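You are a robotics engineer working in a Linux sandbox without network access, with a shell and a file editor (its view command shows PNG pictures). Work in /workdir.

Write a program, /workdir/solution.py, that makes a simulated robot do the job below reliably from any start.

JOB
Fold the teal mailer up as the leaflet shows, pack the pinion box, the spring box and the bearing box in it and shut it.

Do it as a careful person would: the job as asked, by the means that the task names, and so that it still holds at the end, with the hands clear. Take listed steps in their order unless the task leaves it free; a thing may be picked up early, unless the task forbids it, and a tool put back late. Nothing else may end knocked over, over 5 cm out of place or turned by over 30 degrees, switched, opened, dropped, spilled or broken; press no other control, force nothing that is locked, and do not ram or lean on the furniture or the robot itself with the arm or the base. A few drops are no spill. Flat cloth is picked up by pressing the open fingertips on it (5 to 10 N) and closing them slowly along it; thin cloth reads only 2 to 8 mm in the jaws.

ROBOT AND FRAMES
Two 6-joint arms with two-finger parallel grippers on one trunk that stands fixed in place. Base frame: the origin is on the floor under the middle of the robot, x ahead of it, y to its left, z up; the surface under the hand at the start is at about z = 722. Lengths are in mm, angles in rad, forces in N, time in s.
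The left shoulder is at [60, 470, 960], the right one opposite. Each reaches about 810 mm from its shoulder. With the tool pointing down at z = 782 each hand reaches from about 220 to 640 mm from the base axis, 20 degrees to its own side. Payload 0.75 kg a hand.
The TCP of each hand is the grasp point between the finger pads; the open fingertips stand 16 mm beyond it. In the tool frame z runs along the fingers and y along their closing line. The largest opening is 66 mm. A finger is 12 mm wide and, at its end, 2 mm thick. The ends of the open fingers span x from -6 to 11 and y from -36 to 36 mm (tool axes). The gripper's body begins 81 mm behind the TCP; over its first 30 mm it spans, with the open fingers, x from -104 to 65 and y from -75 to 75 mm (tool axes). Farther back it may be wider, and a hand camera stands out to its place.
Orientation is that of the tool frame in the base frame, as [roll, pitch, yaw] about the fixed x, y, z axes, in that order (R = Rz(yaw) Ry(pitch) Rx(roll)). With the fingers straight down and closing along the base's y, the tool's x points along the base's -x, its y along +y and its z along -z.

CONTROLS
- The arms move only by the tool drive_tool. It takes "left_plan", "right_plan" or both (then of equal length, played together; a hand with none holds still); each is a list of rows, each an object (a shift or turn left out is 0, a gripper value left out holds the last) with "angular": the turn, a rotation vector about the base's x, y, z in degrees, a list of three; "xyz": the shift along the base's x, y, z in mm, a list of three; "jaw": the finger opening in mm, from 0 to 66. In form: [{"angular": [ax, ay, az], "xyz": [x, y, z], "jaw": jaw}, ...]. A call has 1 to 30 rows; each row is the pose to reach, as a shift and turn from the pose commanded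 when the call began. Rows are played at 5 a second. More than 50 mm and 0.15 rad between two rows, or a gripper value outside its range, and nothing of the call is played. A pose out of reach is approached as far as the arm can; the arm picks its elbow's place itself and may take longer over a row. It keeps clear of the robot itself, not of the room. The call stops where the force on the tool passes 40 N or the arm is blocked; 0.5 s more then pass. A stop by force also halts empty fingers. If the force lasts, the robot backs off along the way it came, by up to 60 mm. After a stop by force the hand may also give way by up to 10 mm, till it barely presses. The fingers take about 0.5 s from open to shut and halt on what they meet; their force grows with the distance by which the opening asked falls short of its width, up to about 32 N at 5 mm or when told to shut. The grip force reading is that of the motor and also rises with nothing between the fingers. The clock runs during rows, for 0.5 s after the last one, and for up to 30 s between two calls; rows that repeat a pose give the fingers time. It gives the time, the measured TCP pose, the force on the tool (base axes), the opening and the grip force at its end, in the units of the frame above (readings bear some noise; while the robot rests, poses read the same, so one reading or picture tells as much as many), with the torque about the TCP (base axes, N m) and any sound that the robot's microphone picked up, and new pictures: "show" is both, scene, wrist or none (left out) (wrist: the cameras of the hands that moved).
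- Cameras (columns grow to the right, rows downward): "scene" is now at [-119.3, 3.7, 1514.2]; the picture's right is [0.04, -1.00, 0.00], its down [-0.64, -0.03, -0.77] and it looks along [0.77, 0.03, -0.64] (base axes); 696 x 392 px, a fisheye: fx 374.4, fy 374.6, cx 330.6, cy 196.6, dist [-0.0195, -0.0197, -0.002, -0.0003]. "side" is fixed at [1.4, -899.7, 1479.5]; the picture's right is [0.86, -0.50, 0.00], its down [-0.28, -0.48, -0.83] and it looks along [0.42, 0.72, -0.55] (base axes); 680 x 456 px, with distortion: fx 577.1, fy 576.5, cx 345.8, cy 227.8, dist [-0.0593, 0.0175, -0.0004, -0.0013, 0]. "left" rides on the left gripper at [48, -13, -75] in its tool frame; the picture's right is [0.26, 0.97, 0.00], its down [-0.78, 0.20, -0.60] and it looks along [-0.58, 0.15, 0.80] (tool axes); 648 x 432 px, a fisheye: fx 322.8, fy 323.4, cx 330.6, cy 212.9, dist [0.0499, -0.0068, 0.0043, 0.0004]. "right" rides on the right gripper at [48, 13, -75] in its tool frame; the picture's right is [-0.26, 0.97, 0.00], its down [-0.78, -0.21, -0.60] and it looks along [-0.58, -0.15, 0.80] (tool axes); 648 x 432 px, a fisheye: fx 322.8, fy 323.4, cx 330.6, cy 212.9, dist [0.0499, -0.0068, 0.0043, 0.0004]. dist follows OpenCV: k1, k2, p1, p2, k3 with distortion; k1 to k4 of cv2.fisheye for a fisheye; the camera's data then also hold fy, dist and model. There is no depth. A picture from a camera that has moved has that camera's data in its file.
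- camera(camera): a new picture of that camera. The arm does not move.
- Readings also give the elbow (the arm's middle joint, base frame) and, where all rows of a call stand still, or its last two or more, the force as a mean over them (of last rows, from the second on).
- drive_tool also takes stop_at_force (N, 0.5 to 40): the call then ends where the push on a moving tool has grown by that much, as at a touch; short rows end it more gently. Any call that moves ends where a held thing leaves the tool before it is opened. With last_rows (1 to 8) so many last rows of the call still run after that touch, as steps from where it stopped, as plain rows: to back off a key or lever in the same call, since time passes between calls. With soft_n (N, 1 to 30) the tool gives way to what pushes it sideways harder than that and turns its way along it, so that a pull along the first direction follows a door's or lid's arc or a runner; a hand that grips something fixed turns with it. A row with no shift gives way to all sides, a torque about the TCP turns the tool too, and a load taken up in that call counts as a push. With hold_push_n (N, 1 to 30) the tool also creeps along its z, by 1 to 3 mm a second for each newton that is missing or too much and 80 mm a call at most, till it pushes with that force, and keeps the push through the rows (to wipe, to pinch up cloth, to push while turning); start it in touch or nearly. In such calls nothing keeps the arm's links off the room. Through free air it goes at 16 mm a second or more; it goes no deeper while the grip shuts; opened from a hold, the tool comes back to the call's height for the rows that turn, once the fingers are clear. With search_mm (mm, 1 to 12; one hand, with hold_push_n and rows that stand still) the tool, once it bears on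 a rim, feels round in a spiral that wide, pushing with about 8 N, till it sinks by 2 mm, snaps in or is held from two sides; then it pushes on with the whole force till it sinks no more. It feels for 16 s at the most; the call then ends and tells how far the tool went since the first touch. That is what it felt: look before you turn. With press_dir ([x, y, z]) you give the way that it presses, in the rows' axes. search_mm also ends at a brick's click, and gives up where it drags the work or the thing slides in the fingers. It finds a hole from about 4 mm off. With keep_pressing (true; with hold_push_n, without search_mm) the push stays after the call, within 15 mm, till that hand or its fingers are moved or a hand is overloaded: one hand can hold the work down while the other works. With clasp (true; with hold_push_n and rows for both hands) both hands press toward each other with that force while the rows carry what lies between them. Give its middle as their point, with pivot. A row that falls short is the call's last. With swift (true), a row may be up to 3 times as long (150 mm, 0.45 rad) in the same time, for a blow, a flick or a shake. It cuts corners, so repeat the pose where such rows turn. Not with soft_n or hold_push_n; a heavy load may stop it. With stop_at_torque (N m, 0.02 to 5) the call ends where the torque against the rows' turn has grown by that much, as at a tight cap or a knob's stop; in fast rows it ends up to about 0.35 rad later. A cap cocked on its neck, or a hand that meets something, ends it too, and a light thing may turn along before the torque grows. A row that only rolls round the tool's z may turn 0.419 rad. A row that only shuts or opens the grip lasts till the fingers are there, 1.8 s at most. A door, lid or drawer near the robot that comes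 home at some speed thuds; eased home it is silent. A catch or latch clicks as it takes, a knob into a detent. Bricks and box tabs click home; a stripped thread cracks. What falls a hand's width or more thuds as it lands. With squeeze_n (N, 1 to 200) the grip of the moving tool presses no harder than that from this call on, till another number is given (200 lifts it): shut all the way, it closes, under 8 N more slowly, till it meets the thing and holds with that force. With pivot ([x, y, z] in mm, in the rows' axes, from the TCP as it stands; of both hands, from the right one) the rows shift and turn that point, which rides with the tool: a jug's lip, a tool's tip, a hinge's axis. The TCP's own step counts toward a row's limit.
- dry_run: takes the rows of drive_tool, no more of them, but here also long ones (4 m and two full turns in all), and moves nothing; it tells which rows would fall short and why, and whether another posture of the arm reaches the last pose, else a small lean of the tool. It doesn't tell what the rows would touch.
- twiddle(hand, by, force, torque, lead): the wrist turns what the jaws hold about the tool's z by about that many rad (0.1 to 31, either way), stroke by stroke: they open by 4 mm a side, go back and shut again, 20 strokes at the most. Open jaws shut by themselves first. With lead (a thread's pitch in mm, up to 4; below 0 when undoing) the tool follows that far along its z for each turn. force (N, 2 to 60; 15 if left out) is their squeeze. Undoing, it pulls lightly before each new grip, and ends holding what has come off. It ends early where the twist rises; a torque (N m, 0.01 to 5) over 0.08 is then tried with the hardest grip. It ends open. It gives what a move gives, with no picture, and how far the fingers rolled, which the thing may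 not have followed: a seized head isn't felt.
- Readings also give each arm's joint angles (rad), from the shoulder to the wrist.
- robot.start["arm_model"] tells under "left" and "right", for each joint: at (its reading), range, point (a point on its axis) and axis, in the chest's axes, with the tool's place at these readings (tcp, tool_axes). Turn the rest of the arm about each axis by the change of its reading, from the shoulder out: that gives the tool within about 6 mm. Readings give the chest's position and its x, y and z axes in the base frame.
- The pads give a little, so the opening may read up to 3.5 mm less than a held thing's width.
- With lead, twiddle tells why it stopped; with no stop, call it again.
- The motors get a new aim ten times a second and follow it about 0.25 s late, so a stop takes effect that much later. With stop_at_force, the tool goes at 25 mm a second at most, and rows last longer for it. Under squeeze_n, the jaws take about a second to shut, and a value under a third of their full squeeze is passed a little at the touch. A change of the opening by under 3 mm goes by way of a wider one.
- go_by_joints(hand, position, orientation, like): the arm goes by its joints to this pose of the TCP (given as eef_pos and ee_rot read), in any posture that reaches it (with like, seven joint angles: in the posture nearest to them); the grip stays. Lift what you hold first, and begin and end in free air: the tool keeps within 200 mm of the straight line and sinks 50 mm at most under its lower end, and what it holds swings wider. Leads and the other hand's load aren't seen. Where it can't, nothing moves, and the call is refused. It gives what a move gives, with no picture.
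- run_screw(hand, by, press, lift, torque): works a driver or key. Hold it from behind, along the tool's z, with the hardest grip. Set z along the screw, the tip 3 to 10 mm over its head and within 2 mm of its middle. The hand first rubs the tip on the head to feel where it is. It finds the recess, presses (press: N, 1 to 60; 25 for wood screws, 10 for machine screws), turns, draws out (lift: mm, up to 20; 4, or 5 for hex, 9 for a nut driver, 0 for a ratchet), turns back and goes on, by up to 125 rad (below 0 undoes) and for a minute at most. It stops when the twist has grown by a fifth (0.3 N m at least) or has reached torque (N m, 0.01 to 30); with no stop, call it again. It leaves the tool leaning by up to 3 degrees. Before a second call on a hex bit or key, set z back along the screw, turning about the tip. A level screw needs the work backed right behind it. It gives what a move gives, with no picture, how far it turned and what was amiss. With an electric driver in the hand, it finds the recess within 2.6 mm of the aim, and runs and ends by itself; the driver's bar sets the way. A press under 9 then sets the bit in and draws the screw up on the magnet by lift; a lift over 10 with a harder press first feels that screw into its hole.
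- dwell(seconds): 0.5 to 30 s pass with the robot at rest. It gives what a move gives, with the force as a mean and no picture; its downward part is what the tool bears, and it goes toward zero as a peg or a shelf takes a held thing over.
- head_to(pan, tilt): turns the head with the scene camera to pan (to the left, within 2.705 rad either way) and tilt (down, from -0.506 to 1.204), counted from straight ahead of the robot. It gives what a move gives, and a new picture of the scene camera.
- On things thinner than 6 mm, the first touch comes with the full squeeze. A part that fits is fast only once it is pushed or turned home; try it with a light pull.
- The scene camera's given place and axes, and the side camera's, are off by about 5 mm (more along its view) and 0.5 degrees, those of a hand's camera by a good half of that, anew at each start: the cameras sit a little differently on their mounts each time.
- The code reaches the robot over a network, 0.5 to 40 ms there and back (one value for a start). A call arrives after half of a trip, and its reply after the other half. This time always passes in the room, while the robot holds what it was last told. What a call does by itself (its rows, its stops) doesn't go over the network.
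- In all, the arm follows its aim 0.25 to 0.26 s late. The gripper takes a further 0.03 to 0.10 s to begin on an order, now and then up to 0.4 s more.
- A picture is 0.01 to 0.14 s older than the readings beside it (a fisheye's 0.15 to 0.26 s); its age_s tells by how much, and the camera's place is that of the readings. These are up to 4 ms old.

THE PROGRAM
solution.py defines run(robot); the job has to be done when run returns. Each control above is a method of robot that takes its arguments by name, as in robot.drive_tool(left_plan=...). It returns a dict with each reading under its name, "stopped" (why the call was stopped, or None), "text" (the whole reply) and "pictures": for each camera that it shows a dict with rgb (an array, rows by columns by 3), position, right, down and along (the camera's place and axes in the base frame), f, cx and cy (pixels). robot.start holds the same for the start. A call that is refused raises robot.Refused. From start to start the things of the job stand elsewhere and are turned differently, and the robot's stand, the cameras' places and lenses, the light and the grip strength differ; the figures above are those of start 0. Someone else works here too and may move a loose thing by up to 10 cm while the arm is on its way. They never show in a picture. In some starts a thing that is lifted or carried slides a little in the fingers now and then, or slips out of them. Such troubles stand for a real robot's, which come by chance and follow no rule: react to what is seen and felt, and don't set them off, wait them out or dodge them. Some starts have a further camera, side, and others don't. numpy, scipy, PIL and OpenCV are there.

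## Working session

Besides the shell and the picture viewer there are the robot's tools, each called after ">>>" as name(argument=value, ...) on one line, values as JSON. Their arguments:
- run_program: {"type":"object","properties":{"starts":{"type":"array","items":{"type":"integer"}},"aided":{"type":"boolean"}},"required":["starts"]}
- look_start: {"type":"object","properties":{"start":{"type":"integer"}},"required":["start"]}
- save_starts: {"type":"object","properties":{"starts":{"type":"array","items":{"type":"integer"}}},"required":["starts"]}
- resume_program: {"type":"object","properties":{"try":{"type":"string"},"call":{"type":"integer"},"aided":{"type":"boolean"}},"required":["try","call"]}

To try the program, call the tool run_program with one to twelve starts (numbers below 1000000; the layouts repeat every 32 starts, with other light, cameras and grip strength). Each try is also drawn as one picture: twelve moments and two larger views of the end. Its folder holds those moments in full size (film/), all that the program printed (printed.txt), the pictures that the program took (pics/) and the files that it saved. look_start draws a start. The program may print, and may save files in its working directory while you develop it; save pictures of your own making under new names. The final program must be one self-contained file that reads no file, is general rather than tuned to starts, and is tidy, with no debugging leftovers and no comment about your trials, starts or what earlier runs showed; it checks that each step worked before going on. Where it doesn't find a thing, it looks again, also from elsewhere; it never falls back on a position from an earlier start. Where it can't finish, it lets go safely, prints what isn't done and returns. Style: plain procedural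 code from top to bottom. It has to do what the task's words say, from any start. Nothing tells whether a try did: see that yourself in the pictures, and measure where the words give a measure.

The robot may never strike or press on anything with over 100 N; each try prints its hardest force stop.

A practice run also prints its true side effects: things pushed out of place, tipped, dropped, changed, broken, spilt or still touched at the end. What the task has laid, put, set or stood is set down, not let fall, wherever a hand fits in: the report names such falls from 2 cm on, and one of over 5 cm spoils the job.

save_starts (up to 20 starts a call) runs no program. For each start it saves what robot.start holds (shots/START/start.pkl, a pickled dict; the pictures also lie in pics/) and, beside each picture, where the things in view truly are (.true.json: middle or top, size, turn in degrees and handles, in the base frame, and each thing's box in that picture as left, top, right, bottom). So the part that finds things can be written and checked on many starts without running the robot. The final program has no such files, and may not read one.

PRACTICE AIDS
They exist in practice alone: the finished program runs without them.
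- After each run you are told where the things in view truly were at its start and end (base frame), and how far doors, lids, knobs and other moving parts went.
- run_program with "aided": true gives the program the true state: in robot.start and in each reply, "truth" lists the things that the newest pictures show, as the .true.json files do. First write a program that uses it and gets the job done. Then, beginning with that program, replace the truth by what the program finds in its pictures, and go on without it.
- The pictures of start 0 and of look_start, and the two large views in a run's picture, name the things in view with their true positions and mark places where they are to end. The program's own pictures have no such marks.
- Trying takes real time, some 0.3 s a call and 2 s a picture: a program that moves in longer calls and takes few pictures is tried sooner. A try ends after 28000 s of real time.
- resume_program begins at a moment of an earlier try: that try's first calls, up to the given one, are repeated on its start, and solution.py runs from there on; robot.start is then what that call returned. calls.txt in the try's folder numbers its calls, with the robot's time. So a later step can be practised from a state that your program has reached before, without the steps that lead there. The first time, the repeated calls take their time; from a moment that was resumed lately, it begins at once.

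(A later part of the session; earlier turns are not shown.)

```bash
cd /workdir; cat dev/core.py dev/model.py
```

```text
import numpy as np
from scipy.spatial.transform import Rotation

# ---------------------------------------------------------------- arm model
HANDS = ("left", "right")
SHOULDER = {"left": np.array([60.0, 470, 960]), "right": np.array([60.0, -470, 960])}
SIGNS = {"left": np.array([-1.0, 1, 1, -1, 1, -1]), "right": np.ones(6)}
LOW = np.array([-3.05, -1.81, 0.04, -3.05, -1.83, -3.05])
HIGH = np.array([3.05, 1.22, 3.10, 3.05, 2.19, 3.05])
FLANGE = np.array([[0.0, 0, 1], [0, 1, 0], [-1, 0, 0]])
DOWN = np.diag([-1.0, 1, -1])
LAG = np.array([4.5, 12.5, 7.0, 2.5, 2.5, 6.0]) * 1e-3      # rad that friction holds a joint back
GIVE = np.array([5.0, 4.3, 4.0, 15.0, 5.0, 50.0]) * 1e-6    # rad per N mm
rad = np.radians
ARM = {}


def rot_x(a):
    c, s = np.cos(a), np.sin(a)
    return np.array([[1, 0, 0], [0, c, -s], [0, s, c]])


def rot_y(a):
    c, s = np.cos(a), np.sin(a)
    return np.array([[c, 0, s], [0, 1, 0], [-s, 0, c]])


def rot_z(a):
    c, s = np.cos(a), np.sin(a)
    return np.array([[c, -s, 0], [s, c, 0], [0, 0, 1]])


def rotvec(R):
    return Rotation.from_matrix(R).as_rotvec()


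def rotmat(w):
    return Rotation.from_rotvec(w).as_matrix()


def orient(heading, tilt, spin=0):
    """Tool axes: fingers tilted from the vertical toward a heading, then spun about themselves (degrees)."""
    return rot_z(rad(heading)) @ rot_y(-rad(tilt)) @ DOWN @ rot_z(rad(spin))


def chain(hand, q):
    """TCP, tool axes, joint axes and points on these axes."""
    q = q * SIGNS[hand]
    R1 = rot_z(q[0])
    R2 = R1 @ rot_y(q[1])
    elbow = SHOULDER[hand] + R2 @ [60, 0, 300]
    R3 = R2 @ rot_y(q[2] - np.pi / 2)
    wrist = elbow + 300 * R3[:, 0]
    R4 = R3 @ rot_x(q[3])
    R5 = R4 @ rot_y(q[4])
    axes = np.array([R1[:, 2], R1[:, 1], R1[:, 1], R3[:, 0], R4[:, 1], R5[:, 0]]) * SIGNS[hand][:, None]
    points = np.array([SHOULDER[hand], SHOULDER[hand], elbow, wrist, wrist, wrist])
    return wrist + 199.7 * R5[:, 0], R5 @ rot_x(q[5]) @ FLANGE, axes, points


def solve(hand, P, R, like=None):
    """Joint angles for a pose (the wrist posture nearest to like), or None beyond the arm's length."""
    w = P - 199.7 * R[:, 2] - SHOULDER[hand]
    flat, dist, upper = np.hypot(w[0], w[1]), np.linalg.norm(w), np.hypot(60, 300)
    if dist > upper + 299.5:
        return None
    lean = np.arctan2(flat, w[2]) - np.arccos((upper ** 2 + dist ** 2 - 300 ** 2) / (2 * upper * dist))
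    bend = np.pi - np.arccos((upper ** 2 + 300 ** 2 - dist ** 2) / (600 * upper))
    q1, q2, q3 = np.arctan2(w[1], w[0]), lean - np.arctan2(60, 300), bend + np.arctan2(60, 300)
    M = (rot_z(q1) @ rot_y(q2 + q3 - np.pi / 2)).T @ R @ FLANGE.T
    q4, q5, q6 = np.arctan2(M[1, 0], -M[2, 0]), np.arccos(np.clip(M[0, 0], -1, 1)), np.arctan2(M[0, 1], M[0, 2])
    both = [np.array([q1, q2, q3, q4, q5, q6]) * SIGNS[hand],
            np.array([q1, q2, q3, q4 - np.copysign(np.pi, q4), -q5, q6 - np.copysign(np.pi, q6)]) * SIGNS[hand]]
    if like is None:
        return both[0] if abs(q4) < 1.9 else both[1]
    return min(both, key=lambda q: np.abs(q - like).sum())


def sag(hand, q):
    """How far each joint hangs off its command under the arm's weight."""
    P, R, axes, points = chain(hand, q)
    load = lambda at: np.cross(at - points, [0, 0, -1e-6]).__mul__(axes).sum(1)
    return (load(points[2]) * [0, 49, 0, 0, 0, 0] + load(points[3]) * [0, -17, 45, 0, 0, 0]
            + load(P) * [0, 35, -4, 51, 17, 0] + (load(P - 100 * R[:, 0]) - load(P)) * [0, 0, 0, -22, -18, 39])


# ---------------------------------------------------------------- moving
class Trouble(Exception):
    """The job cannot go on as planned."""


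def read_pose(reply, hand):
    return np.array(reply[hand + "_eef_pos"]), Rotation.from_euler("xyz", reply[hand + "_ee_rot"]).as_matrix()


def take_readings(reply):
    for hand, arm in ARM.items():
        joints = np.delete(np.array(reply[hand + "_joint angles"]), 2)
        arm["pose"] = read_pose(reply, hand)
        fine = solve(hand, *arm["pose"], like=joints)
        arm["read"] = fine if fine is not None and np.abs(fine - joints).max() < 0.02 else joints
        arm["force"] = np.array(reply.get(hand + "_mean force", reply[hand + "_ft_force"]))
        arm["width"] = reply[hand + "_gripper_width"]


def begin(robot):
    for hand in HANDS:
        ARM[hand] = dict(offset=np.zeros(6), mount=np.zeros(6), sense=np.zeros(6), bias=np.zeros(6),
                         push=np.zeros(3), jaw=66.0)
    take_readings(robot.start)
    for hand, arm in ARM.items():
        arm["goal"] = arm["read"].copy()
        arm["command"] = (chain(hand, arm["read"] - sag(hand, arm["read"]))[0], DOWN)


def hand_pose(hand, key="read"):
    """Where the hand truly is (or, with key "goal", where it was last sent)."""
    return chain(hand, ARM[hand][key] + ARM[hand]["offset"])[:2]


def joints_for(hand, P, R, like=None):
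    q = solve(hand, P, R, like)
    if q is None or (q - ARM[hand]["offset"] < LOW + 0.03).any() or (q - ARM[hand]["offset"] > HIGH - 0.03).any():
        raise Trouble("the %s hand cannot reach %s" % (hand, np.round(P)))
    return q - ARM[hand]["offset"]


def stations(hand, way, step):
    """Cuts a way of (TCP, axes, jaw, push, free) into rows of (joints, jaw, push); free legs go by the joints."""
    arm = ARM[hand]
    q, jaw, push, rows = arm["goal"], arm["jaw"], arm["push"], []
    for P1, R1, jaw1, push1, free in way:
        P0, R0 = chain(hand, q + arm["offset"])[:2]
        q0, jaw0, push0 = q, jaw, push
        P1, R1 = P0 if P1 is None else P1, R0 if R1 is None else R1
        jaw, push = jaw if jaw1 is None else jaw1, np.zeros(3) if push1 is None else np.array(push1, float)
        turn = rotvec(R1 @ R0.T)
        count = max(np.linalg.norm(P1 - P0) / step, np.linalg.norm(turn) / min(0.11, step / 100), 1)
        if free:
            q1 = joints_for(hand, P1, R1)
            count = max(count, np.abs(q1 - q0).max() / 0.12)
        count = int(np.ceil(count - 1e-6))
        for t in np.arange(1, count + 1) / count:
            q = q0 + (q1 - q0) * t if free else joints_for(hand, P0 + (P1 - P0) * t, rotmat(turn * t) @ R0, q)
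            rows.append((q, jaw0 + (jaw - jaw0) * t, push0 + (push - push0) * t))
    return rows


def aims(hand, rows):
    """Commanded poses that make the soft arm pass through these rows, no step larger than is allowed."""
    arm = ARM[hand]
    last, sense, pose, out = arm["goal"], arm["sense"], arm["command"], []
    for q, jaw, push in rows:
        sense = np.clip(sense + (q - last) / 0.002, -1, 1)
        P, R, axes, points = chain(hand, q)
        torque = np.cross(axes, P + 16 * R[:, 2] - points) @ push
        P, R = chain(hand, q - sag(hand, q) + arm["bias"] + LAG * sense + GIVE * torque)[:2]
        turn = rotvec(R @ pose[1].T)
        count = int(max(np.linalg.norm(P - pose[0]) / 48, np.linalg.norm(turn) / 0.145)) + 1
        for t in np.arange(1, count + 1) / count:
            out.append(dict(command=(pose[0] + (P - pose[0]) * t, rotmat(turn * t) @ pose[1]),
                            goal=last + (q - last) * t, sense=sense, jaw=jaw, push=push))
        last, pose = q, (P, R)
    return out


def play(robot, rows, show="none", **options):
    """Plays rows of both hands together. A stopped call makes the measured pose the new starting point."""
    plans = {hand: aims(hand, r) for hand, r in rows.items()}
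    total = max(len(p) for p in plans.values())
    for first in range(0, total, 30):
        last, call = min(first + 30, total), {}
        for hand, plan in plans.items():
            P0, R0 = ARM[hand]["command"]
            part = [plan[min(i, len(plan) - 1)] for i in range(first, last)]
            call[hand + "_plan"] = [dict(xyz=(a["command"][0] - P0).tolist(), jaw=float(a["jaw"]),
                                         angular=np.degrees(rotvec(a["command"][1] @ R0.T)).tolist()) for a in part]
            ARM[hand].update(part[-1])
        reply = robot.drive_tool(show=show if last == total else "none", **call, **options)
        take_readings(reply)
        if reply["stopped"] or "out of reach" in reply["text"]:
            for hand in plans:
                arm = ARM[hand]
                arm.update(command=arm["pose"], goal=arm["read"], sense=np.zeros(6), push=np.zeros(3), bias=np.zeros(6))
            raise Trouble(reply["stopped"] or "a pose was out of reach")
    return reply


def move(robot, step=20, show="none", **ways):
    return play(robot, {hand: stations(hand, way, step) for hand, way in ways.items()}, show)


def trim(robot, hands, tolerance=1.0, rounds=2):
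    """In free air: corrects what is left between the goal and the readings."""
    for _ in range(rounds):
        rows = {}
        for hand in hands:
            arm = ARM[hand]
            miss = arm["goal"] - arm["read"]
            if np.linalg.norm(hand_pose(hand)[0] - hand_pose(hand, "goal")[0]) > tolerance:
                arm["bias"] = np.clip(arm["bias"] + miss, -0.04, 0.04)
                arm["sense"] = np.clip(arm["sense"] + miss / 0.002 * (np.abs(miss) > 0.002), -1, 1)
                rows[hand] = [(arm["goal"], arm["jaw"], arm["push"])]
        if not rows:
            break
        play(robot, rows)
from core import *

# ---------------------------------------------------------------- the mailer
# Its frame: x toward the lid, y to the left of that, the origin on the table under the middle of the base.
X, Y, Z = np.eye(3)
HINGES = {"front": ("base", -X, 51.5), "back": ("base", X, 51.5), "lid": ("back", X, 112.5), "tuck": ("lid", X, 212)}
for side, out in (("left", Y), ("right", -Y)):
    HINGES.update({side + " front ear": ("front", out, 79.5), side + " back ear": ("back", out, 79.5),
                   side + " wing": ("lid", out, 72.5), side + " outer": ("base", out, 83.3),
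                   side + " top": (side + " outer", out, 144.5), side + " inner": (side + " top", out, 151.5)})


def panel_frame(name, angles):
    """Turn and shift that take a panel from the flat blank to its folded place."""
    if name == "base":
        return np.eye(3), np.zeros(3)
    parent, out, distance = HINGES[name]
    R0, t0 = panel_frame(parent, angles)
    R, at = rotmat(np.cross(out, Z) * rad(angles.get(name, 0))), out * distance + 1.5 * Z
    return R0 @ R, t0 + R0 @ (at - R @ at)


def axes_from(along, closing):
    return np.column_stack([np.cross(closing, along), closing, along])
```

```bash
cd /workdir; cat dev/job.py dev/dv.py dev/off.py
```

```text
from model import *

BOX = {}


def frame_point(p):
    return BOX["at"] + BOX["axes"] @ np.array(p, float)


def tip_to(p, R, jaw=None, push=None, finger=0.0, free=False):
    """A leg that takes a fingertip (finger mm along the closing line) to p, all in the mailer's frame."""
    R = BOX["axes"] @ R
    return (frame_point(p) - R @ [2, finger, 16], R, jaw, None if push is None else BOX["axes"] @ push, free)


def heading_of(v):
    return np.degrees(np.arctan2(v[1], v[0]))


def clamp_lift(robot, name, across, length, flip=1, top=38):
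    """One finger presses at the hinge, the other on the flap's edge; rolling the hand tips the flap up."""
    _, out, distance = HINGES[name]
    hinge, span = out * distance + np.array(across, float) + 3 * Z, min(66, length + 10)
    inside, level, press = span - length - 4, np.degrees(2.4 / span), -14 * Z

    def leg(slid, lift, tilt, jaw, push=None, free=False):
        return tip_to(hinge - out * (inside - slid) + lift * Z, orient(heading_of(-out), tilt, 90 * flip),
                      jaw, push, flip * jaw / 2, free)

    move(robot, step=40, left=[leg(0, 70, level, span, None, True), leg(0, 6, level, span)])
    trim(robot, ["left"])
    move(robot, step=4, left=[leg(0, 0, level, span), leg(0, 0, level, span, press),
                              leg(3, 0, level, span - 6, press), leg(6, 0, level, span - 12, press)])
    try:
        move(robot, step=12, left=[leg(8, 0, -top, span - 15, press)])
    except Trouble as e:
        print("clamp", e)
    move(robot, step=15, left=[leg(4, 3, -top, span), leg(4, 15, -top, span), leg(10, 60, 0, span)])


def carry(robot, grip, goal, yaw):
    """Slides the gripped mailer over the table; grip is the leg's arguments in the mailer's frame."""
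    start, yaw0, way = BOX["at"], BOX["yaw"], []
    for t in np.arange(1, 13) / 12:
        set_frame(start + (np.array([*goal, start[2]]) - start) * t, yaw0 + (yaw - yaw0) * t)
        way.append(tip_to(*grip))
    move(robot, step=14, left=way)


def set_frame(at, yaw):
    BOX.update(at=np.array(at, float), yaw=yaw, axes=rot_z(rad(yaw)))


def drag_by_ear(robot, goal, yaw, flip=1):
    R, p = orient(0, 0, 90 * flip), np.array([81.7, 102, 3])
    move(robot, step=40, left=[tip_to(p + 50 * Z, R, 66, free=True), tip_to(p + 5 * Z, R)])
    trim(robot, ["left"])
    move(robot, step=4, left=[tip_to(p, R, 66, -Z), tip_to(p, R, 50, -Z), tip_to(p, R, 50, -Z)])
    carry(robot, (p + 5 * Z, R), goal, yaw)
    move(robot, step=20, left=[tip_to(p + 4 * Z, R, 66), tip_to(p + 4 * Z, R, 66), tip_to(p + 70 * Z, R)])


def hold(robot, p, heading=70, tilt=45, spin=90, force=14):
    """The right hand presses the mailer on the table with its shut fingertips."""
    R, p = orient(heading, tilt, spin), np.array([*p, 4.0])
    move(robot, step=40, right=[tip_to(p + 70 * Z - 30 * R[:, 2], R, 0, free=True), tip_to(p + 8 * Z, R)])
    move(robot, step=5, right=[tip_to(p, R), tip_to(p, R, push=-force * Z)])
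    BOX["hold"] = p, R


def unhold(robot, away=60):
    p, R = BOX["hold"]
    move(robot, step=20, right=[tip_to(p + 6 * Z, R), tip_to(p + 15 * Z - away * R[:, 2], R)])


def on_arc(name, across, radius, angle, off=1.5):
    """A point on the outer face of a panel that is hinged to the base."""
    _, out, distance = HINGES[name]
    c, s = np.cos(rad(angle)), np.sin(rad(angle))
    return out * (distance + radius * c + off * s) + np.array(across, float) + Z * (1.5 + radius * s - off * c)


def front_leg(p, push=None, free=False):
    return tip_to(p, orient(0, 25, 90), 66, push, -33, free)


def front_wall_up(robot, y=30):
    leg, arc = front_leg, lambda r, a: on_arc("front", y * Y, r, a)
    move(robot, step=40, left=[leg([-120, y, 60], free=True), leg([-120, y, 6])])
    trim(robot, ["left"])
    move(robot, step=6, left=[leg([-117, y, 2]), leg(arc(55, 2)), leg(arc(54, 12))])
    say(robot, 'under', 'left')
    move(robot, step=10, left=[leg(arc(r, a)) for r, a in ((52, 25), (49, 40), (46, 60), (45, 80), (45, 92))])
    say(robot, 'mid', 'left')
    move(robot, step=15, left=[leg(arc(48, a)) for a in (70, 45, 28)])
    say(robot, 'back', 'left')


def front_wall_over(robot, y=30):
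    leg, arc = front_leg, lambda r, a: on_arc("front", y * Y, r, a)
    move(robot, step=10, left=[leg(arc(45, a)) for a in (40, 60, 80, 100, 120, 135, 143)] + [leg(arc(45, 143), [2, 0, -3])])
    say(robot, 'over', 'left')
    move(robot, step=15, left=[leg(arc(45, a)) for a in (120, 95, 70)] + [leg([-95, y, 110])])
    say(robot, 'back', 'left')


def back_wall_up(robot, spin=0):
    R = orient(-125, 35, spin)
    arc = lambda r, a, y=40: on_arc("back", y * Y, r, a)
    move(robot, step=40, left=[tip_to([276, 52, 70], R, 0, free=True), tip_to([276, 52, 8], R)])
    trim(robot, ["left"])
    move(robot, step=6, left=[tip_to([272, 48, 4], R), tip_to([260, 40, 4], R), tip_to(arc(200, 5), R)])
    say(robot, 'under', 'left')
    for r, a in ((188, 15), (175, 30), (160, 50), (140, 75), (110, 90), (75, 90), (48, 90), (48, 105)):
        move(robot, step=15, left=[tip_to(arc(r, a), R)])
        say(robot, 'r%d a%d' % (r, a), 'left')
    move(robot, step=15, left=[tip_to(arc(50, a), R) for a in (80, 55, 35)])
    say(robot, 'back', 'left')


def back_wall_over(robot, spin=0):
    R = orient(-125, 35, spin)
    arc = lambda r, a, y=40: on_arc("back", y * Y, r, a)
    move(robot, step=30, left=[tip_to([130, 200, 130], R, 0, free=True), tip_to([150, 170, 25], R), tip_to([125, 60, 20], R)])
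    say(robot, 'behind', 'left')
    move(robot, step=10, left=[tip_to(arc(47, a), R) for a in (30, 55, 75, 95, 115, 130, 143)] + [tip_to(arc(47, 143), R, push=[-2, 0, -3])])
    say(robot, 'over', 'left')
    move(robot, step=15, left=[tip_to(arc(47, a), R) for a in (120, 95, 70)] + [tip_to([130, 90, 60], R), tip_to([130, 200, 120], R)])
    say(robot, 'back', 'left')


def say(*a): pass
import pickle, os, copy
import core
from core import *
import lib
np.set_printoptions(suppress=True,precision=1,linewidth=200)
G={'c':np.zeros(3),'M':np.eye(3),'tip':{h:np.array([2,0,16.]) for h in HANDS},'n':0}
class Spy:
    """wraps the robot: remembers the last reply"""
    def __init__(s,robot): s.rb=robot; s.start=robot.start; s.last=robot.start; s.Refused=robot.Refused
    def __getattr__(s,k):
        def f(**kw):
            r=getattr(s.rb,k)(**kw); G['n']+=1
            s.last=r
            for l in r['text'].split('\n'):
                if 'sound' in l or 'heard' in l or 'click' in l or 'microph' in l: print('   SOUND',l)
            return r
        return f
def init(robot,cal,resume=None):
    r=Spy(robot)
    if resume:
        a,g=pickle.load(open('/workdir/runs/%s.pkl'%resume,'rb')); ARM.update(a); G.update(g); take_readings(robot.start); return r
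    begin(r); lib.devcal(cal)
    for h in HANDS: ARM[h]['offset']=lib.CAL[h][0]
    frame(r); return r
def mark(name):
    pickle.dump((ARM,G),open(name+'.pkl','wb')); print('MARK',name,G['n'])
def frame(r):
    m=lib.mailer(r.last)
    if m: G['c'],G['M']=m
    else: print('no mailer in truth')
def W(h,p,R=None,jaw=None,push=None,free=False):
    if R is None: R=G['R'+h]
    G['R'+h]=R; Rw=G['M']@R
    return (G['c']+G['M']@np.array(p,float)-Rw@G['tip'][h],Rw,jaw,None if push is None else G['M']@np.array(push,float),free)
def where(h):
    P,R=hand_pose(h); return G['M'].T@(P+R@G['tip'][h]-G['c'])
def mv(r,h,*way,step=15,**kw): return move(r,step=step,**{h:[W(h,*w) for w in way]},**kw)
def fly(r,h,p,R,jaw=None): return move(r,step=40,**{h:[W(h,p,R,jaw,None,True)]})
def short(n): return ''.join(w[0] for w in n.split()).upper() if ' ' in n else n
def say(r,t,h='right'):
    m=lib.mailer(r.last); mm='box(%.0f,%.0f,%.0f)'%(*(G['M'].T@(m[0]-G['c']))[:2],np.degrees(rotvec(m[1]@G['M'].T))[2]) if m else ''
    tl=[x['tilt'] for x in r.last['truth'] if x['name']=='teal mailer' and x['tilt']]
    print(t,where(h),'F',np.round(G['M'].T@ARM[h]['force']).astype(int),'j%.0f'%ARM[h]['width'],' '.join('%s=%.0f'%(short(k),v) for k,v in lib.angles(r.last).items() if abs(v)>1.9),mm,('tilt%s'%tl if tl else ''),flush=True)
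def pic(r,c): return r.camera(camera=c)['pictures'][c]
from model import *
def T(h,p,R,jaw=None,push=None,free=False,y=0):
    G['tip'][h]=np.array([2,y,16.]); return W(h,p,R,jaw,push,free)
def safe(f,*a,**k):
    try: return f(*a,**k)
    except Trouble as e: print('   TROUBLE',e)
def clamp(r,h,name,across,L,top=35,N=14,flip=False):
    _,o,dist=HINGES[name]; H=o*dist+np.array(across,float)+3*Z; hd=np.degrees(np.arctan2(-o[1],-o[0])); J0=min(66,L+10); sg=-1 if flip else 1
    def w(far,z,t,J,push=None,free=False): return T(h,H-o*far+z*Z,orient(hd,t,90*sg),J,push,free,sg*J/2)
    f0=J0-L-4; t0=np.degrees(2.4/J0); D=[0,0,-N]
    move(r,step=40,**{h:[w(f0,60,t0,J0,None,True),w(f0,6,t0,J0)]}); trim(r,[h])
    move(r,step=4,**{h:[w(f0,0,t0,J0),w(f0,0,t0,J0,D),w(f0-3,0,t0,J0-6,D),w(f0-6,0,t0,J0-12,D)]}); say(r,'clamp',h)
    safe(move,r,step=12,**{h:[w(f0-8,0,-top,J0-15,D)]}); say(r,'turn',h)
    move(r,step=15,**{h:[w(f0-4,3,-top,J0),w(f0-4,12,-top,J0)]}); say(r,'off',h)
def held(h,name,ang,p,gamma=0,jaw=0,push=None,free=False,flip=False):
    """tool lying in the panel's plane, tip at flat point p, leaning by gamma from the outward direction (ccw)"""
    R,t=panel_frame(name,ang); o=rot_z(rad(gamma))@HINGES[name][1]
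    return T(h,R@np.array([*p,1.5])+t,R@axes_from(-o,-Z if flip else Z),jaw,push,free)
def scoop(h,name,across,L,flip=False,J=24):
    _,o,dist=HINGES[name]; H=o*dist+np.array(across,float); hd=np.degrees(np.arctan2(-o[1],-o[0])); sg=-1 if flip else 1
    def w(rr,z,t,J,push=None): return T(h,H+o*rr+z*Z,orient(hd,t,90*sg),J,push,False,-sg*max(J,3)/2)
    way=[w(L+8,25,10,50),w(L+6,10,45,J),w(L+4,2,45,J),w(L-9,2,45,J)]
    for a,j in ((15,J-4),(25,12),(35,6),(45,0)): way.append(w((L-12)*np.cos(rad(a)),(L-12)*np.sin(rad(a)),45,j))
    return way
import job
_frame=frame
def frame(r):
    _frame(r); y=np.degrees(rotvec(G['M'])[2]); y0=job.BOX.get('yaw',0); job.set_frame(G['c'],y+360*round((y0-y)/360)); G['BOX']=job.BOX
_say=say
def say(r,t,h='right'):
    if 'at' in job.BOX: G['c'],G['M']=job.BOX['at'],job.BOX['axes']
    G['tip'][h]=np.array([2,0,16.]); _say(r,t,h)
job.say=say
_init=init
def init(robot,cal,resume=None):
    r=_init(robot,cal,resume)
    if resume and 'BOX' in G: job.BOX.update(G['BOX']); G['BOX']=job.BOX
    return r
"""offline: walks rows without a robot and reports margins"""
import core, dv
from dv import *
def cloud(J):
    P=[]
    for x in (-22,22):
        for y in (-75,0,75):
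            for z in (-78,-103): P.append((x,y,z))
    for x,ys,zs in ((62,(-33,33),(-75,-97)),(-115,(-21,21),(-97,-145)),(-60,(-21,21),(-97,-145))):
        P+=[(x,y,z) for y in ys for z in zs]
    for z in (-130,-200,-230): P+=[(35*np.cos(a),35*np.sin(a),z) for a in np.arange(8)*np.pi/4]
    return np.array(P,float)
CL=cloud(0); LOG=[]
def fake_play(robot,rows,show='none',**o):
    for h,rs in rows.items():
        for q,j,p in rs:
            P,R=chain(h,q)[:2]; C=CL@R.T+P
            deck=np.max([C[:,0]-150,C[:,2]-900],0).min()
            LOG.append((h,q,C[:,2].min()-722,deck,np.abs(q-ARM[h]['goal']).max()))
            ARM[h].update(goal=q,read=q,jaw=j,push=p)
core.play=fake_play; core.trim=lambda *a,**k:None; dv.trim=core.trim
def reset(c,yaw):
    LOG.clear(); G['c']=np.array([*c,722.]); G['M']=rot_z(rad(yaw))
    for h,s in (('left',1),('right',-1)):
        q=solve(h,np.array([330.,125*s,1000]),DOWN); ARM[h]=dict(offset=np.zeros(6),goal=q,read=q,jaw=66.,push=np.zeros(3))
def report(skip=0):
    L=LOG[skip:]; Q=np.array([l[1] for l in L])
    return 'lim%.2f q5 %.2f tab%.0f deck%.0f dq%.2f'%(np.minimum(Q-LOW,HIGH-Q).min(),np.abs(Q[:,4]).min(),min(l[2] for l in L),min(l[3] for l in L),max(l[4] for l in L))
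dv.say=lambda *a,**k:None
import job
job.say=dv.say; job.trim=core.trim
_reset=reset
def reset(c,yaw):
    _reset(c,yaw); job.set_frame([*c,722],yaw)
def check(label,c,yaw,f,*a,skip=None,**k):
    reset(c,yaw)
    try: f(None,*a,**k); s=report(len(LOG)//3 if skip is None else skip)
    except Trouble as e: s='FAIL %d '%len(LOG)+str(e)[-18:]
    return '%s: %s'%(label,s)
```

```bash
cd /workdir; ls runs/020_start7 runs/020_start7/pics runs/020_start7/film start0 start0/pics pics; cat runs/020_start7/printed.txt; cat dev/lib.py dev/util.py dev/flat.py dev/mont.py
```

```text
pics:

runs/020_start7:
a.pkl
b.pkl
c.pkl
calls.txt
film
film.png
pics
printed.txt
solution.py

runs/020_start7/film:
00_0s.png
01_5s.png
02_11s.png
03_24s.png
04_30s.png
05_35s.png
06_41s.png
07_47s.png
08_56s.png
09_67s.png
10_73s.png
11_74s.png

runs/020_start7/pics:
000_left.json
000_left.png
000_right.json
000_right.png
000_scene.json
000_scene.png
000_side.json
000_side.png
002_scene.json
002_scene.png
038_side.json
038_side.png
055_side.json
055_side.png

start0:
pics

start0/pics:
000_left.json
000_left.png
000_right.json
000_right.png
000_scene.json
000_scene.png
000_side.json
000_side.png
ear [ 80.9 113.4  66.1] F [ 9 -6 -4] j60 LBE=16 box(3,-3,-0) 
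dragged [ 81.2 100.8  72.6] F [-1  0 -5] j66 LBE=14 box(-3,1,-1) 
MARK a 15
front [-92.6  27.9  64. ] F [ 3 -8 -4] j66 FW=13 LBE=14 box(2,0,0) 
tuck [249.5  29.8  62.5] F [-13  11   1] j65 TF=4 LBE=14 box(-4,0,1) 
hold [  0.3 -73.    3.4] F [-5 -4 19] j0 TF=4 FW=13 box(0,0,-0) 
MARK b 29
under [246.4  36.3  14.8] F [16 -8 -7] j0 TF=4 FW=13 box(0,0,-0) 
r188 a15 [230.6  39.6  46.2] F [13 -8 -6] j0 TF=4 FW=13 box(0,0,-0) 
r175 a30 [200.2  38.5  85.9] F [12 -7 -4] j0 TF=4 FW=13 LBE=14 box(0,0,-0) 
r160 a50 [152.8  39.2 122.2] F [10 -6 -3] j0 FW=13 LBE=14 TF=4 box(0,0,-0) 
r140 a75 [ 87.4  39.6 134.9] F [ 9 -6 -3] j0 FW=13 LBE=14 box(0,0,-0) 
r110 a90 [ 50.9  40.8 109.7] F [ 8 -6 -4] j0 FW=13 LBE=14 box(0,0,-0) 
r75 a90 [50.3 41.1 73.7] F [ 3 -1  4] j0 LBE=14 FW=13 box(0,0,-0) 
r48 a90 [50.3 40.8 49. ] F [ 2 -1  4] j0 LBE=14 FW=13 box(0,0,-0) 
r48 a105 [37.9 41.3 47.5] F [ 7 -5 -6] j0 LBE=14 FW=13 box(0,0,-0) 
back [89.2 40.7 27. ] F [-8  4  4] j0 LBE=14 FW=13 box(0,0,-0) 
MARK c 44
import numpy as np, pickle
from kin import *
D=np.radians
def orient(az,tilt,spin=0): return rz(D(az))@ry(-D(tilt))@np.diag([-1.,1,-1])@rz(D(spin))
class Bot:
    def __init__(s,robot):
        s.robot=robot; s.r=robot.start; s.cmd={h:meas(s.r,h) for h in SH}; s.log=[]
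    def rows(s,h,way,step,astep):
        P0,R0=s.cmd[h]; P,R=P0,R0; out=[]
        for w in way:
            P1=P if w[0] is None else np.array(w[0],float); R1=R if w[1] is None else w[1]; j=w[2] if len(w)>2 else None
            v=rv(R1@R.T); n=max(1,int(np.ceil(max(np.linalg.norm(P1-P)/step,np.linalg.norm(v)/astep))))
            for i in range(1,n+1): out.append((P+(P1-P)*i/n,ex(v*i/n)@R,j))
            P,R=P1,R1
        return out
    def go(s,left=None,right=None,step=25,astep=0.12,show='none',**kw):
        pl={h:s.rows(h,w,step,astep) for h,w in (('left',left),('right',right)) if w}
        n=max(len(p) for p in pl.values())
        for p in pl.values(): p+= [p[-1]]*(n-len(p))
        for a in range(0,n,30):
            args={}
            for h,p in pl.items():
                P0,R0=s.cmd[h]; L=[]
                for P,R,j in p[a:a+30]:
                    row={'xyz':[float(v) for v in P-P0],'angular':[float(v) for v in np.degrees(rv(R@R0.T))]}
                    if j is not None: row['jaw']=float(j)
                    L.append(row)
                args[h+'_plan']=L
            s.r=r=s.robot.drive_tool(show=show if a+30>=n else 'none',**args,**kw)
            for h,p in pl.items():
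                s.cmd[h]=meas(r,h) if r['stopped'] else p[a:a+30][-1][:2]
            s.log.append(({h:s.cmd[h] for h in SH},{k:v for k,v in r.items() if k!='pictures'},list(r.get('pictures',{}))))
            if r['stopped']: print('STOP',r['stopped']); break
            for k in r:
                if 'short' in k or 'sound' in k: print('NOTE',k,r[k])
        return r
    def settle(s,h,P,R=None,tol=1.5,n=4,gain=1.0):
        for i in range(n):
            Pm,Rm=meas(s.r,h); e=np.array(P)-Pm
            if np.linalg.norm(e)<tol: break
            s.go(**{h:[(s.cmd[h][0]+gain*e,None)]})
        return s.r
    def pic(s,c):
        s.r2=s.robot.camera(camera=c); return s.r2['pictures'][c]
    def save(s): pickle.dump(s.log,open('log.pkl','wb'))
def angles(r):
    return {t['name'].replace('teal mailer ',''):t['now'] for t in r.get('truth',[]) if 'now' in t and abs(t['now'])>0.9}
def mailer(r):
    for t in r['truth']:
        if t['name']=='teal mailer':
            c=np.array(t['centre']); c[2]=722; return c,rz(D(t['yaw']+90))
def skew(v): return np.array([[0,-v[2],v[1]],[v[2],0,-v[0]],[-v[1],v[0],0]])
CAL={}
def devcal(s):
    out=pickle.load(open('/workdir/dev/cal1.pkl','rb'))
    for h in SH:
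        X=[];y=[]
        for a in out[s,h]:
            P,R,ax,pt=chain(h,a[0]); J=np.vstack([np.cross(ax,P-pt).T,ax.T*200])
            X.append(np.hstack([J*0.03,np.vstack([R,np.zeros((3,3))])*3,np.vstack([skew(R@[48,0,-75])@R,R*200])*0.006])); y.append(np.r_[a[3]-a[1],rv(a[4]@a[2].T)*200])
        X=np.vstack(X);y=np.concatenate(y); x=np.linalg.solve(X.T@X+np.eye(12),X.T@y); CAL[h]=(x[:6]*0.03,x[6:9]*3,x[9:]*0.006)
def to_read(h,P,R,like=None):
    q=ik(h,np.array(P,float),R,like)
    if q is None: raise Exception('unreachable %s %s'%(h,P))
    if (q<LO).any() or (q>HI).any(): print('LIMIT',h,np.round(P),np.round(q,2))
    return fk(h,q-CAL[h][0])
def to_true(h,r):
    P,R=meas(r,h); return fk(h,ik(h,P,R,q6(r,h))+CAL[h][0])
def true_pic(h,r,p):
    P,R=meas(r,h); Pt,Rt=to_true(h,r); q=dict(p); M=Rt@ex(CAL[h][2])@R.T
    q['position']=Pt+Rt@(R.T@(p['position']-P)+CAL[h][1])
    for k in ('right','down','along'): q[k]=M@p[k]
    return q
class Dev(Bot):
    """true-pose moves of a point 'tip' (tool frame) in the mailer frame"""
    def __init__(s,robot,cal):
        super().__init__(robot); devcal(cal); s.tip={h:np.array([2,0,16.]) for h in SH}; s.off={h:(np.zeros(3),np.zeros(3)) for h in SH}
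        s.c,s.M=np.zeros(3),np.eye(3); s.Rl={}
        np.set_printoptions(suppress=True,precision=1,linewidth=200)
    def frame(s):
        m=mailer(s.r)
        if m: s.c,s.M=m
    def rd(s,h,p,R=None,jaw=None):
        if R is None: R=s.Rl.get(h) if h in s.Rl else s.M.T@to_true(h,s.r)[1]
        s.Rl[h]=R; Rw=s.M@R; P=s.c+s.M@np.array(p,float)-Rw@s.tip[h]
        return (*to_read(h,P,Rw,q6(s.r,h)),jaw)
    def where(s,h):
        P,R=to_true(h,s.r); return s.M.T@(P+R@s.tip[h]-s.c)
    def mv(s,h,way,**kw):
        return s.go(**{h:[s.rd(h,*w) for w in way]},**kw)
    def put(s,h,p,R=None,jaw=None,n=2,tol=1.0,**kw):
        T=s.rd(h,p,R,jaw); s.go(**{h:[T]},**kw)
        for i in range(n):
            Pm,Rm=meas(s.r,h); e=T[0]-Pm
            if np.linalg.norm(e)<tol: break
            s.go(**{h:[(s.cmd[h][0]+e,ex(rv(T[1]@Rm.T))@s.cmd[h][1])]})
    def rel(s,h,ds,jaw=None,**kw):
        P=s.cmd[h][0]; return s.go(**{h:[(P+s.M@np.array(d,float),None,jaw) for d in ds]},**kw)
    def say(s,t,h='right'):
        m=mailer(s.r); mm=(np.round(s.M.T@(m[0]-s.c))[:2],round(np.degrees(rv(m[1]@s.M.T))[2])) if m else None
        tl=[t['tilt'] for t in s.r['truth'] if t['name']=='teal mailer']
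        print(t,s.where(h),'F',np.round(s.M.T@s.r[h+'_ft_force']),'j',s.r[h+'_gripper_width'],angles(s.r),mm,tl,flush=True)
import numpy as np, cv2, json, pickle, glob
from PIL import Image
def load_pic(path):
    p=json.load(open(path.replace('.png','.json')))
    p={k:(np.array(v) if isinstance(v,list) else v) for k,v in p.items()}
    p['rgb']=np.array(Image.open(path).convert('RGB'))
    return p
def project(p,P):
    P=np.asarray(P,float); d=P-p['position']
    x=d@p['right']; y=d@p['down']; z=d@p['along']
    k=p['dist']
    if p['model']=='fisheye':
        r=np.hypot(x,y)+1e-9; t=np.arctan2(r,z); t2=t*t
        td=t*(1+t2*(k[0]+t2*(k[1]+t2*(k[2]+t2*k[3]))))
        u=x/r*td; v=y/r*td
    else:
        a=x/z;b=y/z;r2=a*a+b*b; f=1+r2*(k[0]+r2*(k[1]+r2*k[4]))
        u=a*f+2*k[2]*a*b+k[3]*(r2+2*a*a); v=b*f+k[2]*(r2+2*b*b)+2*k[3]*a*b
    return np.stack([p['cx']+p['f']*u,p['cy']+p['fy']*v],-1)
def ortho(p,z,x0,x1,y0,y1,s=1.0):
    xs=np.arange(x1,x0,-1/s); ys=np.arange(y1,y0,-1/s)
    X,Y=np.meshgrid(xs,ys,indexing='ij')
    uv=project(p,np.stack([X,Y,np.full_like(X,z)],-1)).astype(np.float32)
    return cv2.remap(p['rgb'],uv[...,0],uv[...,1],cv2.INTER_CUBIC)
def truth(s):
    T={}
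    for f in glob.glob(f'/workdir/shots/{s}/pics/*.true.json'):
        for t in json.load(open(f))['things']: T[t['name']]=t
    return T
def start(s): return pickle.load(open(f'/workdir/shots/{s}/start.pkl','rb'))
from util import *; from kin import *
from scipy.ndimage import map_coordinates
HALF=[(266.5,0),(266.5,48),(260.5,62.5),(246,68.5),(212,68.5),(212,74),(204.5,74),(187,125.5),(157,125.5),(145,117.5),(130,104.5),(119,90),(114.5,77),(110.3,82),(109,103.5),(95,129),(58,129),(52.8,129),(52.8,147),(49.3,147),(46,211),(-46,211),(-49.3,147),(-52.8,147),(-52.8,129),(-58,129),(-95,129),(-109,103.5),(-110.3,82),(-112.5,82),(-112.5,10)]
def samples(half=HALF,d=4):
    P=[];N=[]
    for sg in (1,-1):
        for a,b in zip(half[:-1],half[1:]):
            a=np.array(a,float);b=np.array(b,float);L=np.linalg.norm(b-a)
            if L<7: continue
            t=(b-a)/L
            for s in np.arange(2.5,L-2.4,d):
                p=a+t*s
                if abs(p[0])<12: continue
                P.append([p[0],sg*p[1],3]);N.append([t[1],-sg*t[0],0])
    return np.array(P),np.array(N)
def teal(rgb):
    f=cv2.GaussianBlur(rgb.astype(np.float32),(0,0),0.7); r,g,b=f[...,0],f[...,1],f[...,2]
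    return (np.minimum(g,b*1.1)-r), f.max(2)
def fitflat(p,c,Rm,PN=None,sched=(40,30,20,12,8,5,3,3)):
    P,N=PN or samples(); T,V=teal(p['rgb']); p=dict(p)
    lvl=np.percentile(T[T>20],50); W=P@Rm.T+c; WN=N@Rm.T
    R0=np.array([p['right'],p['down'],p['along']]).T; U,_,Vt=np.linalg.svd(R0); R0=U@Vt; C0=p['position'].copy()
    def cam(x):
        R=ex(x[3:]/200)@R0; q=dict(p); q.update(position=C0+x[:3],right=R[:,0],down=R[:,1],along=R[:,2]); return q
    x=np.zeros(6); H,Wd=T.shape
    for rad in sched:
        q=cam(x); uv=project(q,W); t=project(q,W+np.cross([0,0,1],WN))-uv; t/=np.linalg.norm(t,axis=1)[:,None]; n=np.c_[t[:,1],-t[:,0]]
        n*=np.sign(((project(q,W+WN)-uv)*n).sum(1))[:,None]
        s=np.arange(-rad-3,rad+3.1,0.5); S=uv[:,None]+n[:,None]*s[None,:,None]
        tv=map_coordinates(T,[S[...,1],S[...,0]],order=1,cval=np.nan); vv=map_coordinates(V,[S[...,1],S[...,0]],order=1,cval=0)
        g=np.nan_to_num(tv[:,:-4]-tv[:,4:]); g=g[:,4:-4]; ss=s[6:-6]
        ok=(np.nan_to_num(tv[:,:-12])>0.5*lvl)&(np.nan_to_num(tv[:,12:],nan=99)<0.15*lvl)&(vv[:,12:]>100)
        g2=np.where(ok,g,0)*(1-0.3*np.abs(ss)/rad); k=g2.argmax(1); good=g2.max(1)>0.2*lvl
        # half level crossing
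        d=np.zeros(len(k))
        for i in np.where(good)[0]:
            seg=tv[i,k[i]:k[i]+13]; hi=seg[:2].mean(); lo=seg[-2:].mean(); d[i]=ss[k[i]]-3.25+0.5*np.clip((seg-lo)/(hi-lo),0,1).sum()
        J=np.array([((project(cam(x+e),W)-uv)*n).sum(1) for e in np.eye(6)*0.1]).T/0.1
        dx=np.zeros(6)
        for it in range(8):
            res=d-J@dx; w=good/(1+(res/max(0.7,rad/5))**2)
            dx=np.linalg.solve((J.T*w)@J+np.eye(6)*0.01,(J.T*w)@d-0.01*x)
        x=x+dx
    q=cam(x); inl=good&(np.abs(res)<1.5)
    scale=np.abs(((project(q,W+WN)-uv)*n).sum(1))
    return q,dict(n=inl.sum(),ng=good.sum(),rms=np.sqrt((res[inl]**2).mean()),res=np.where(good,res/scale,np.nan),x=x,scale=scale,H=(J.T*w)@J)
def mpose(T):
    m=T['teal mailer']; a=np.array(T['teal mailer front wall']['pivot']) if 0 else None
    c=np.array(m['centre']); c[2]=722; return c,rz(np.radians(m['yaw']+90))
import sys
from PIL import Image, ImageDraw
def mont(files,out,cols=3,scale=1.0,crop=None):
    ims=[Image.open(f).convert('RGB') for f in files]
    if crop: ims=[i.crop(crop) for i in ims]
    ims=[i.resize((int(i.width*scale),int(i.height*scale)),Image.LANCZOS) for i in ims]
    w=max(i.width for i in ims);h=max(i.height for i in ims)
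    cols=min(cols,len(ims)); rows=(len(ims)+cols-1)//cols
    W=Image.new('RGB',(w*cols,h*rows))
    for k,i in enumerate(ims):
        ImageDraw.Draw(i).text((3,3),files[k].split('/')[-1],fill=(255,255,0))
        W.paste(i,(w*(k%cols),h*(k//cols)))
    W.save(out)
if __name__=='__main__':
    a=sys.argv[1:]; cols=int(a[0]); scale=float(a[1]); crop=None; a=a[2:]
    if ',' in a[0]: crop=tuple(int(v) for v in a[0].split(',')); a=a[1:]
    mont(a,'/tmp/m.png',cols,scale,crop)
```

View /workdir/start0/pics/000_side.png

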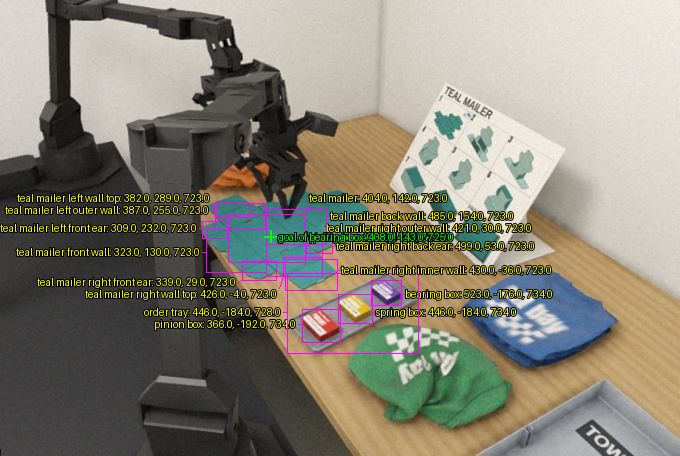

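```bash
cd /workdir; python3 dev/mont.py 2 1.0 runs/020_start7/pics/038_side.png runs/020_start7/pics/055_side.png runs/020_start7/film/04_30s.png runs/020_start7/film/05_35s.png runs/020_start7/film/06_41s.png runs/020_start7/pics/002_scene.png; cat runs/020_start7/calls.txt | cut -c1-150 | head -50
```

```text
1 3.4 s drive_tool
2 4.8 s head_to
3 11.3 s drive_tool
4 12.1 s drive_tool
5 12.8 s drive_tool
6 13.5 s drive_tool
7 15.5 s drive_tool
8 18.0 s drive_tool
9 20.3 s drive_tool
10 24.2 s drive_tool
11 24.9 s drive_tool
12 25.6 s drive_tool
13 27.2 s drive_tool
14 30.1 s drive_tool
15 31.8 s drive_tool
16 33.7 s drive_tool
17 34.5 s drive_tool
18 35.2 s drive_tool
19 37.2 s drive_tool
20 39.2 s drive_tool
21 41.5 s drive_tool
22 44.2 s drive_tool
23 44.9 s drive_tool
24 45.6 s drive_tool
25 47.2 s drive_tool
26 49.7 s drive_tool
27 52.0 s drive_tool
28 55.7 s drive_tool
29 56.9 s drive_tool
30 56.9 s camera
31 59.6 s drive_tool
32 60.3 s drive_tool
33 61.1 s drive_tool
34 63.3 s drive_tool
35 64.4 s drive_tool
36 65.7 s drive_tool
37 67.0 s drive_tool
38 68.5 s drive_tool
39 69.7 s drive_tool
40 70.8 s drive_tool
41 71.7 s drive_tool
42 72.6 s drive_tool
43 74.3 s drive_tool
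44 74.3 s camera
```

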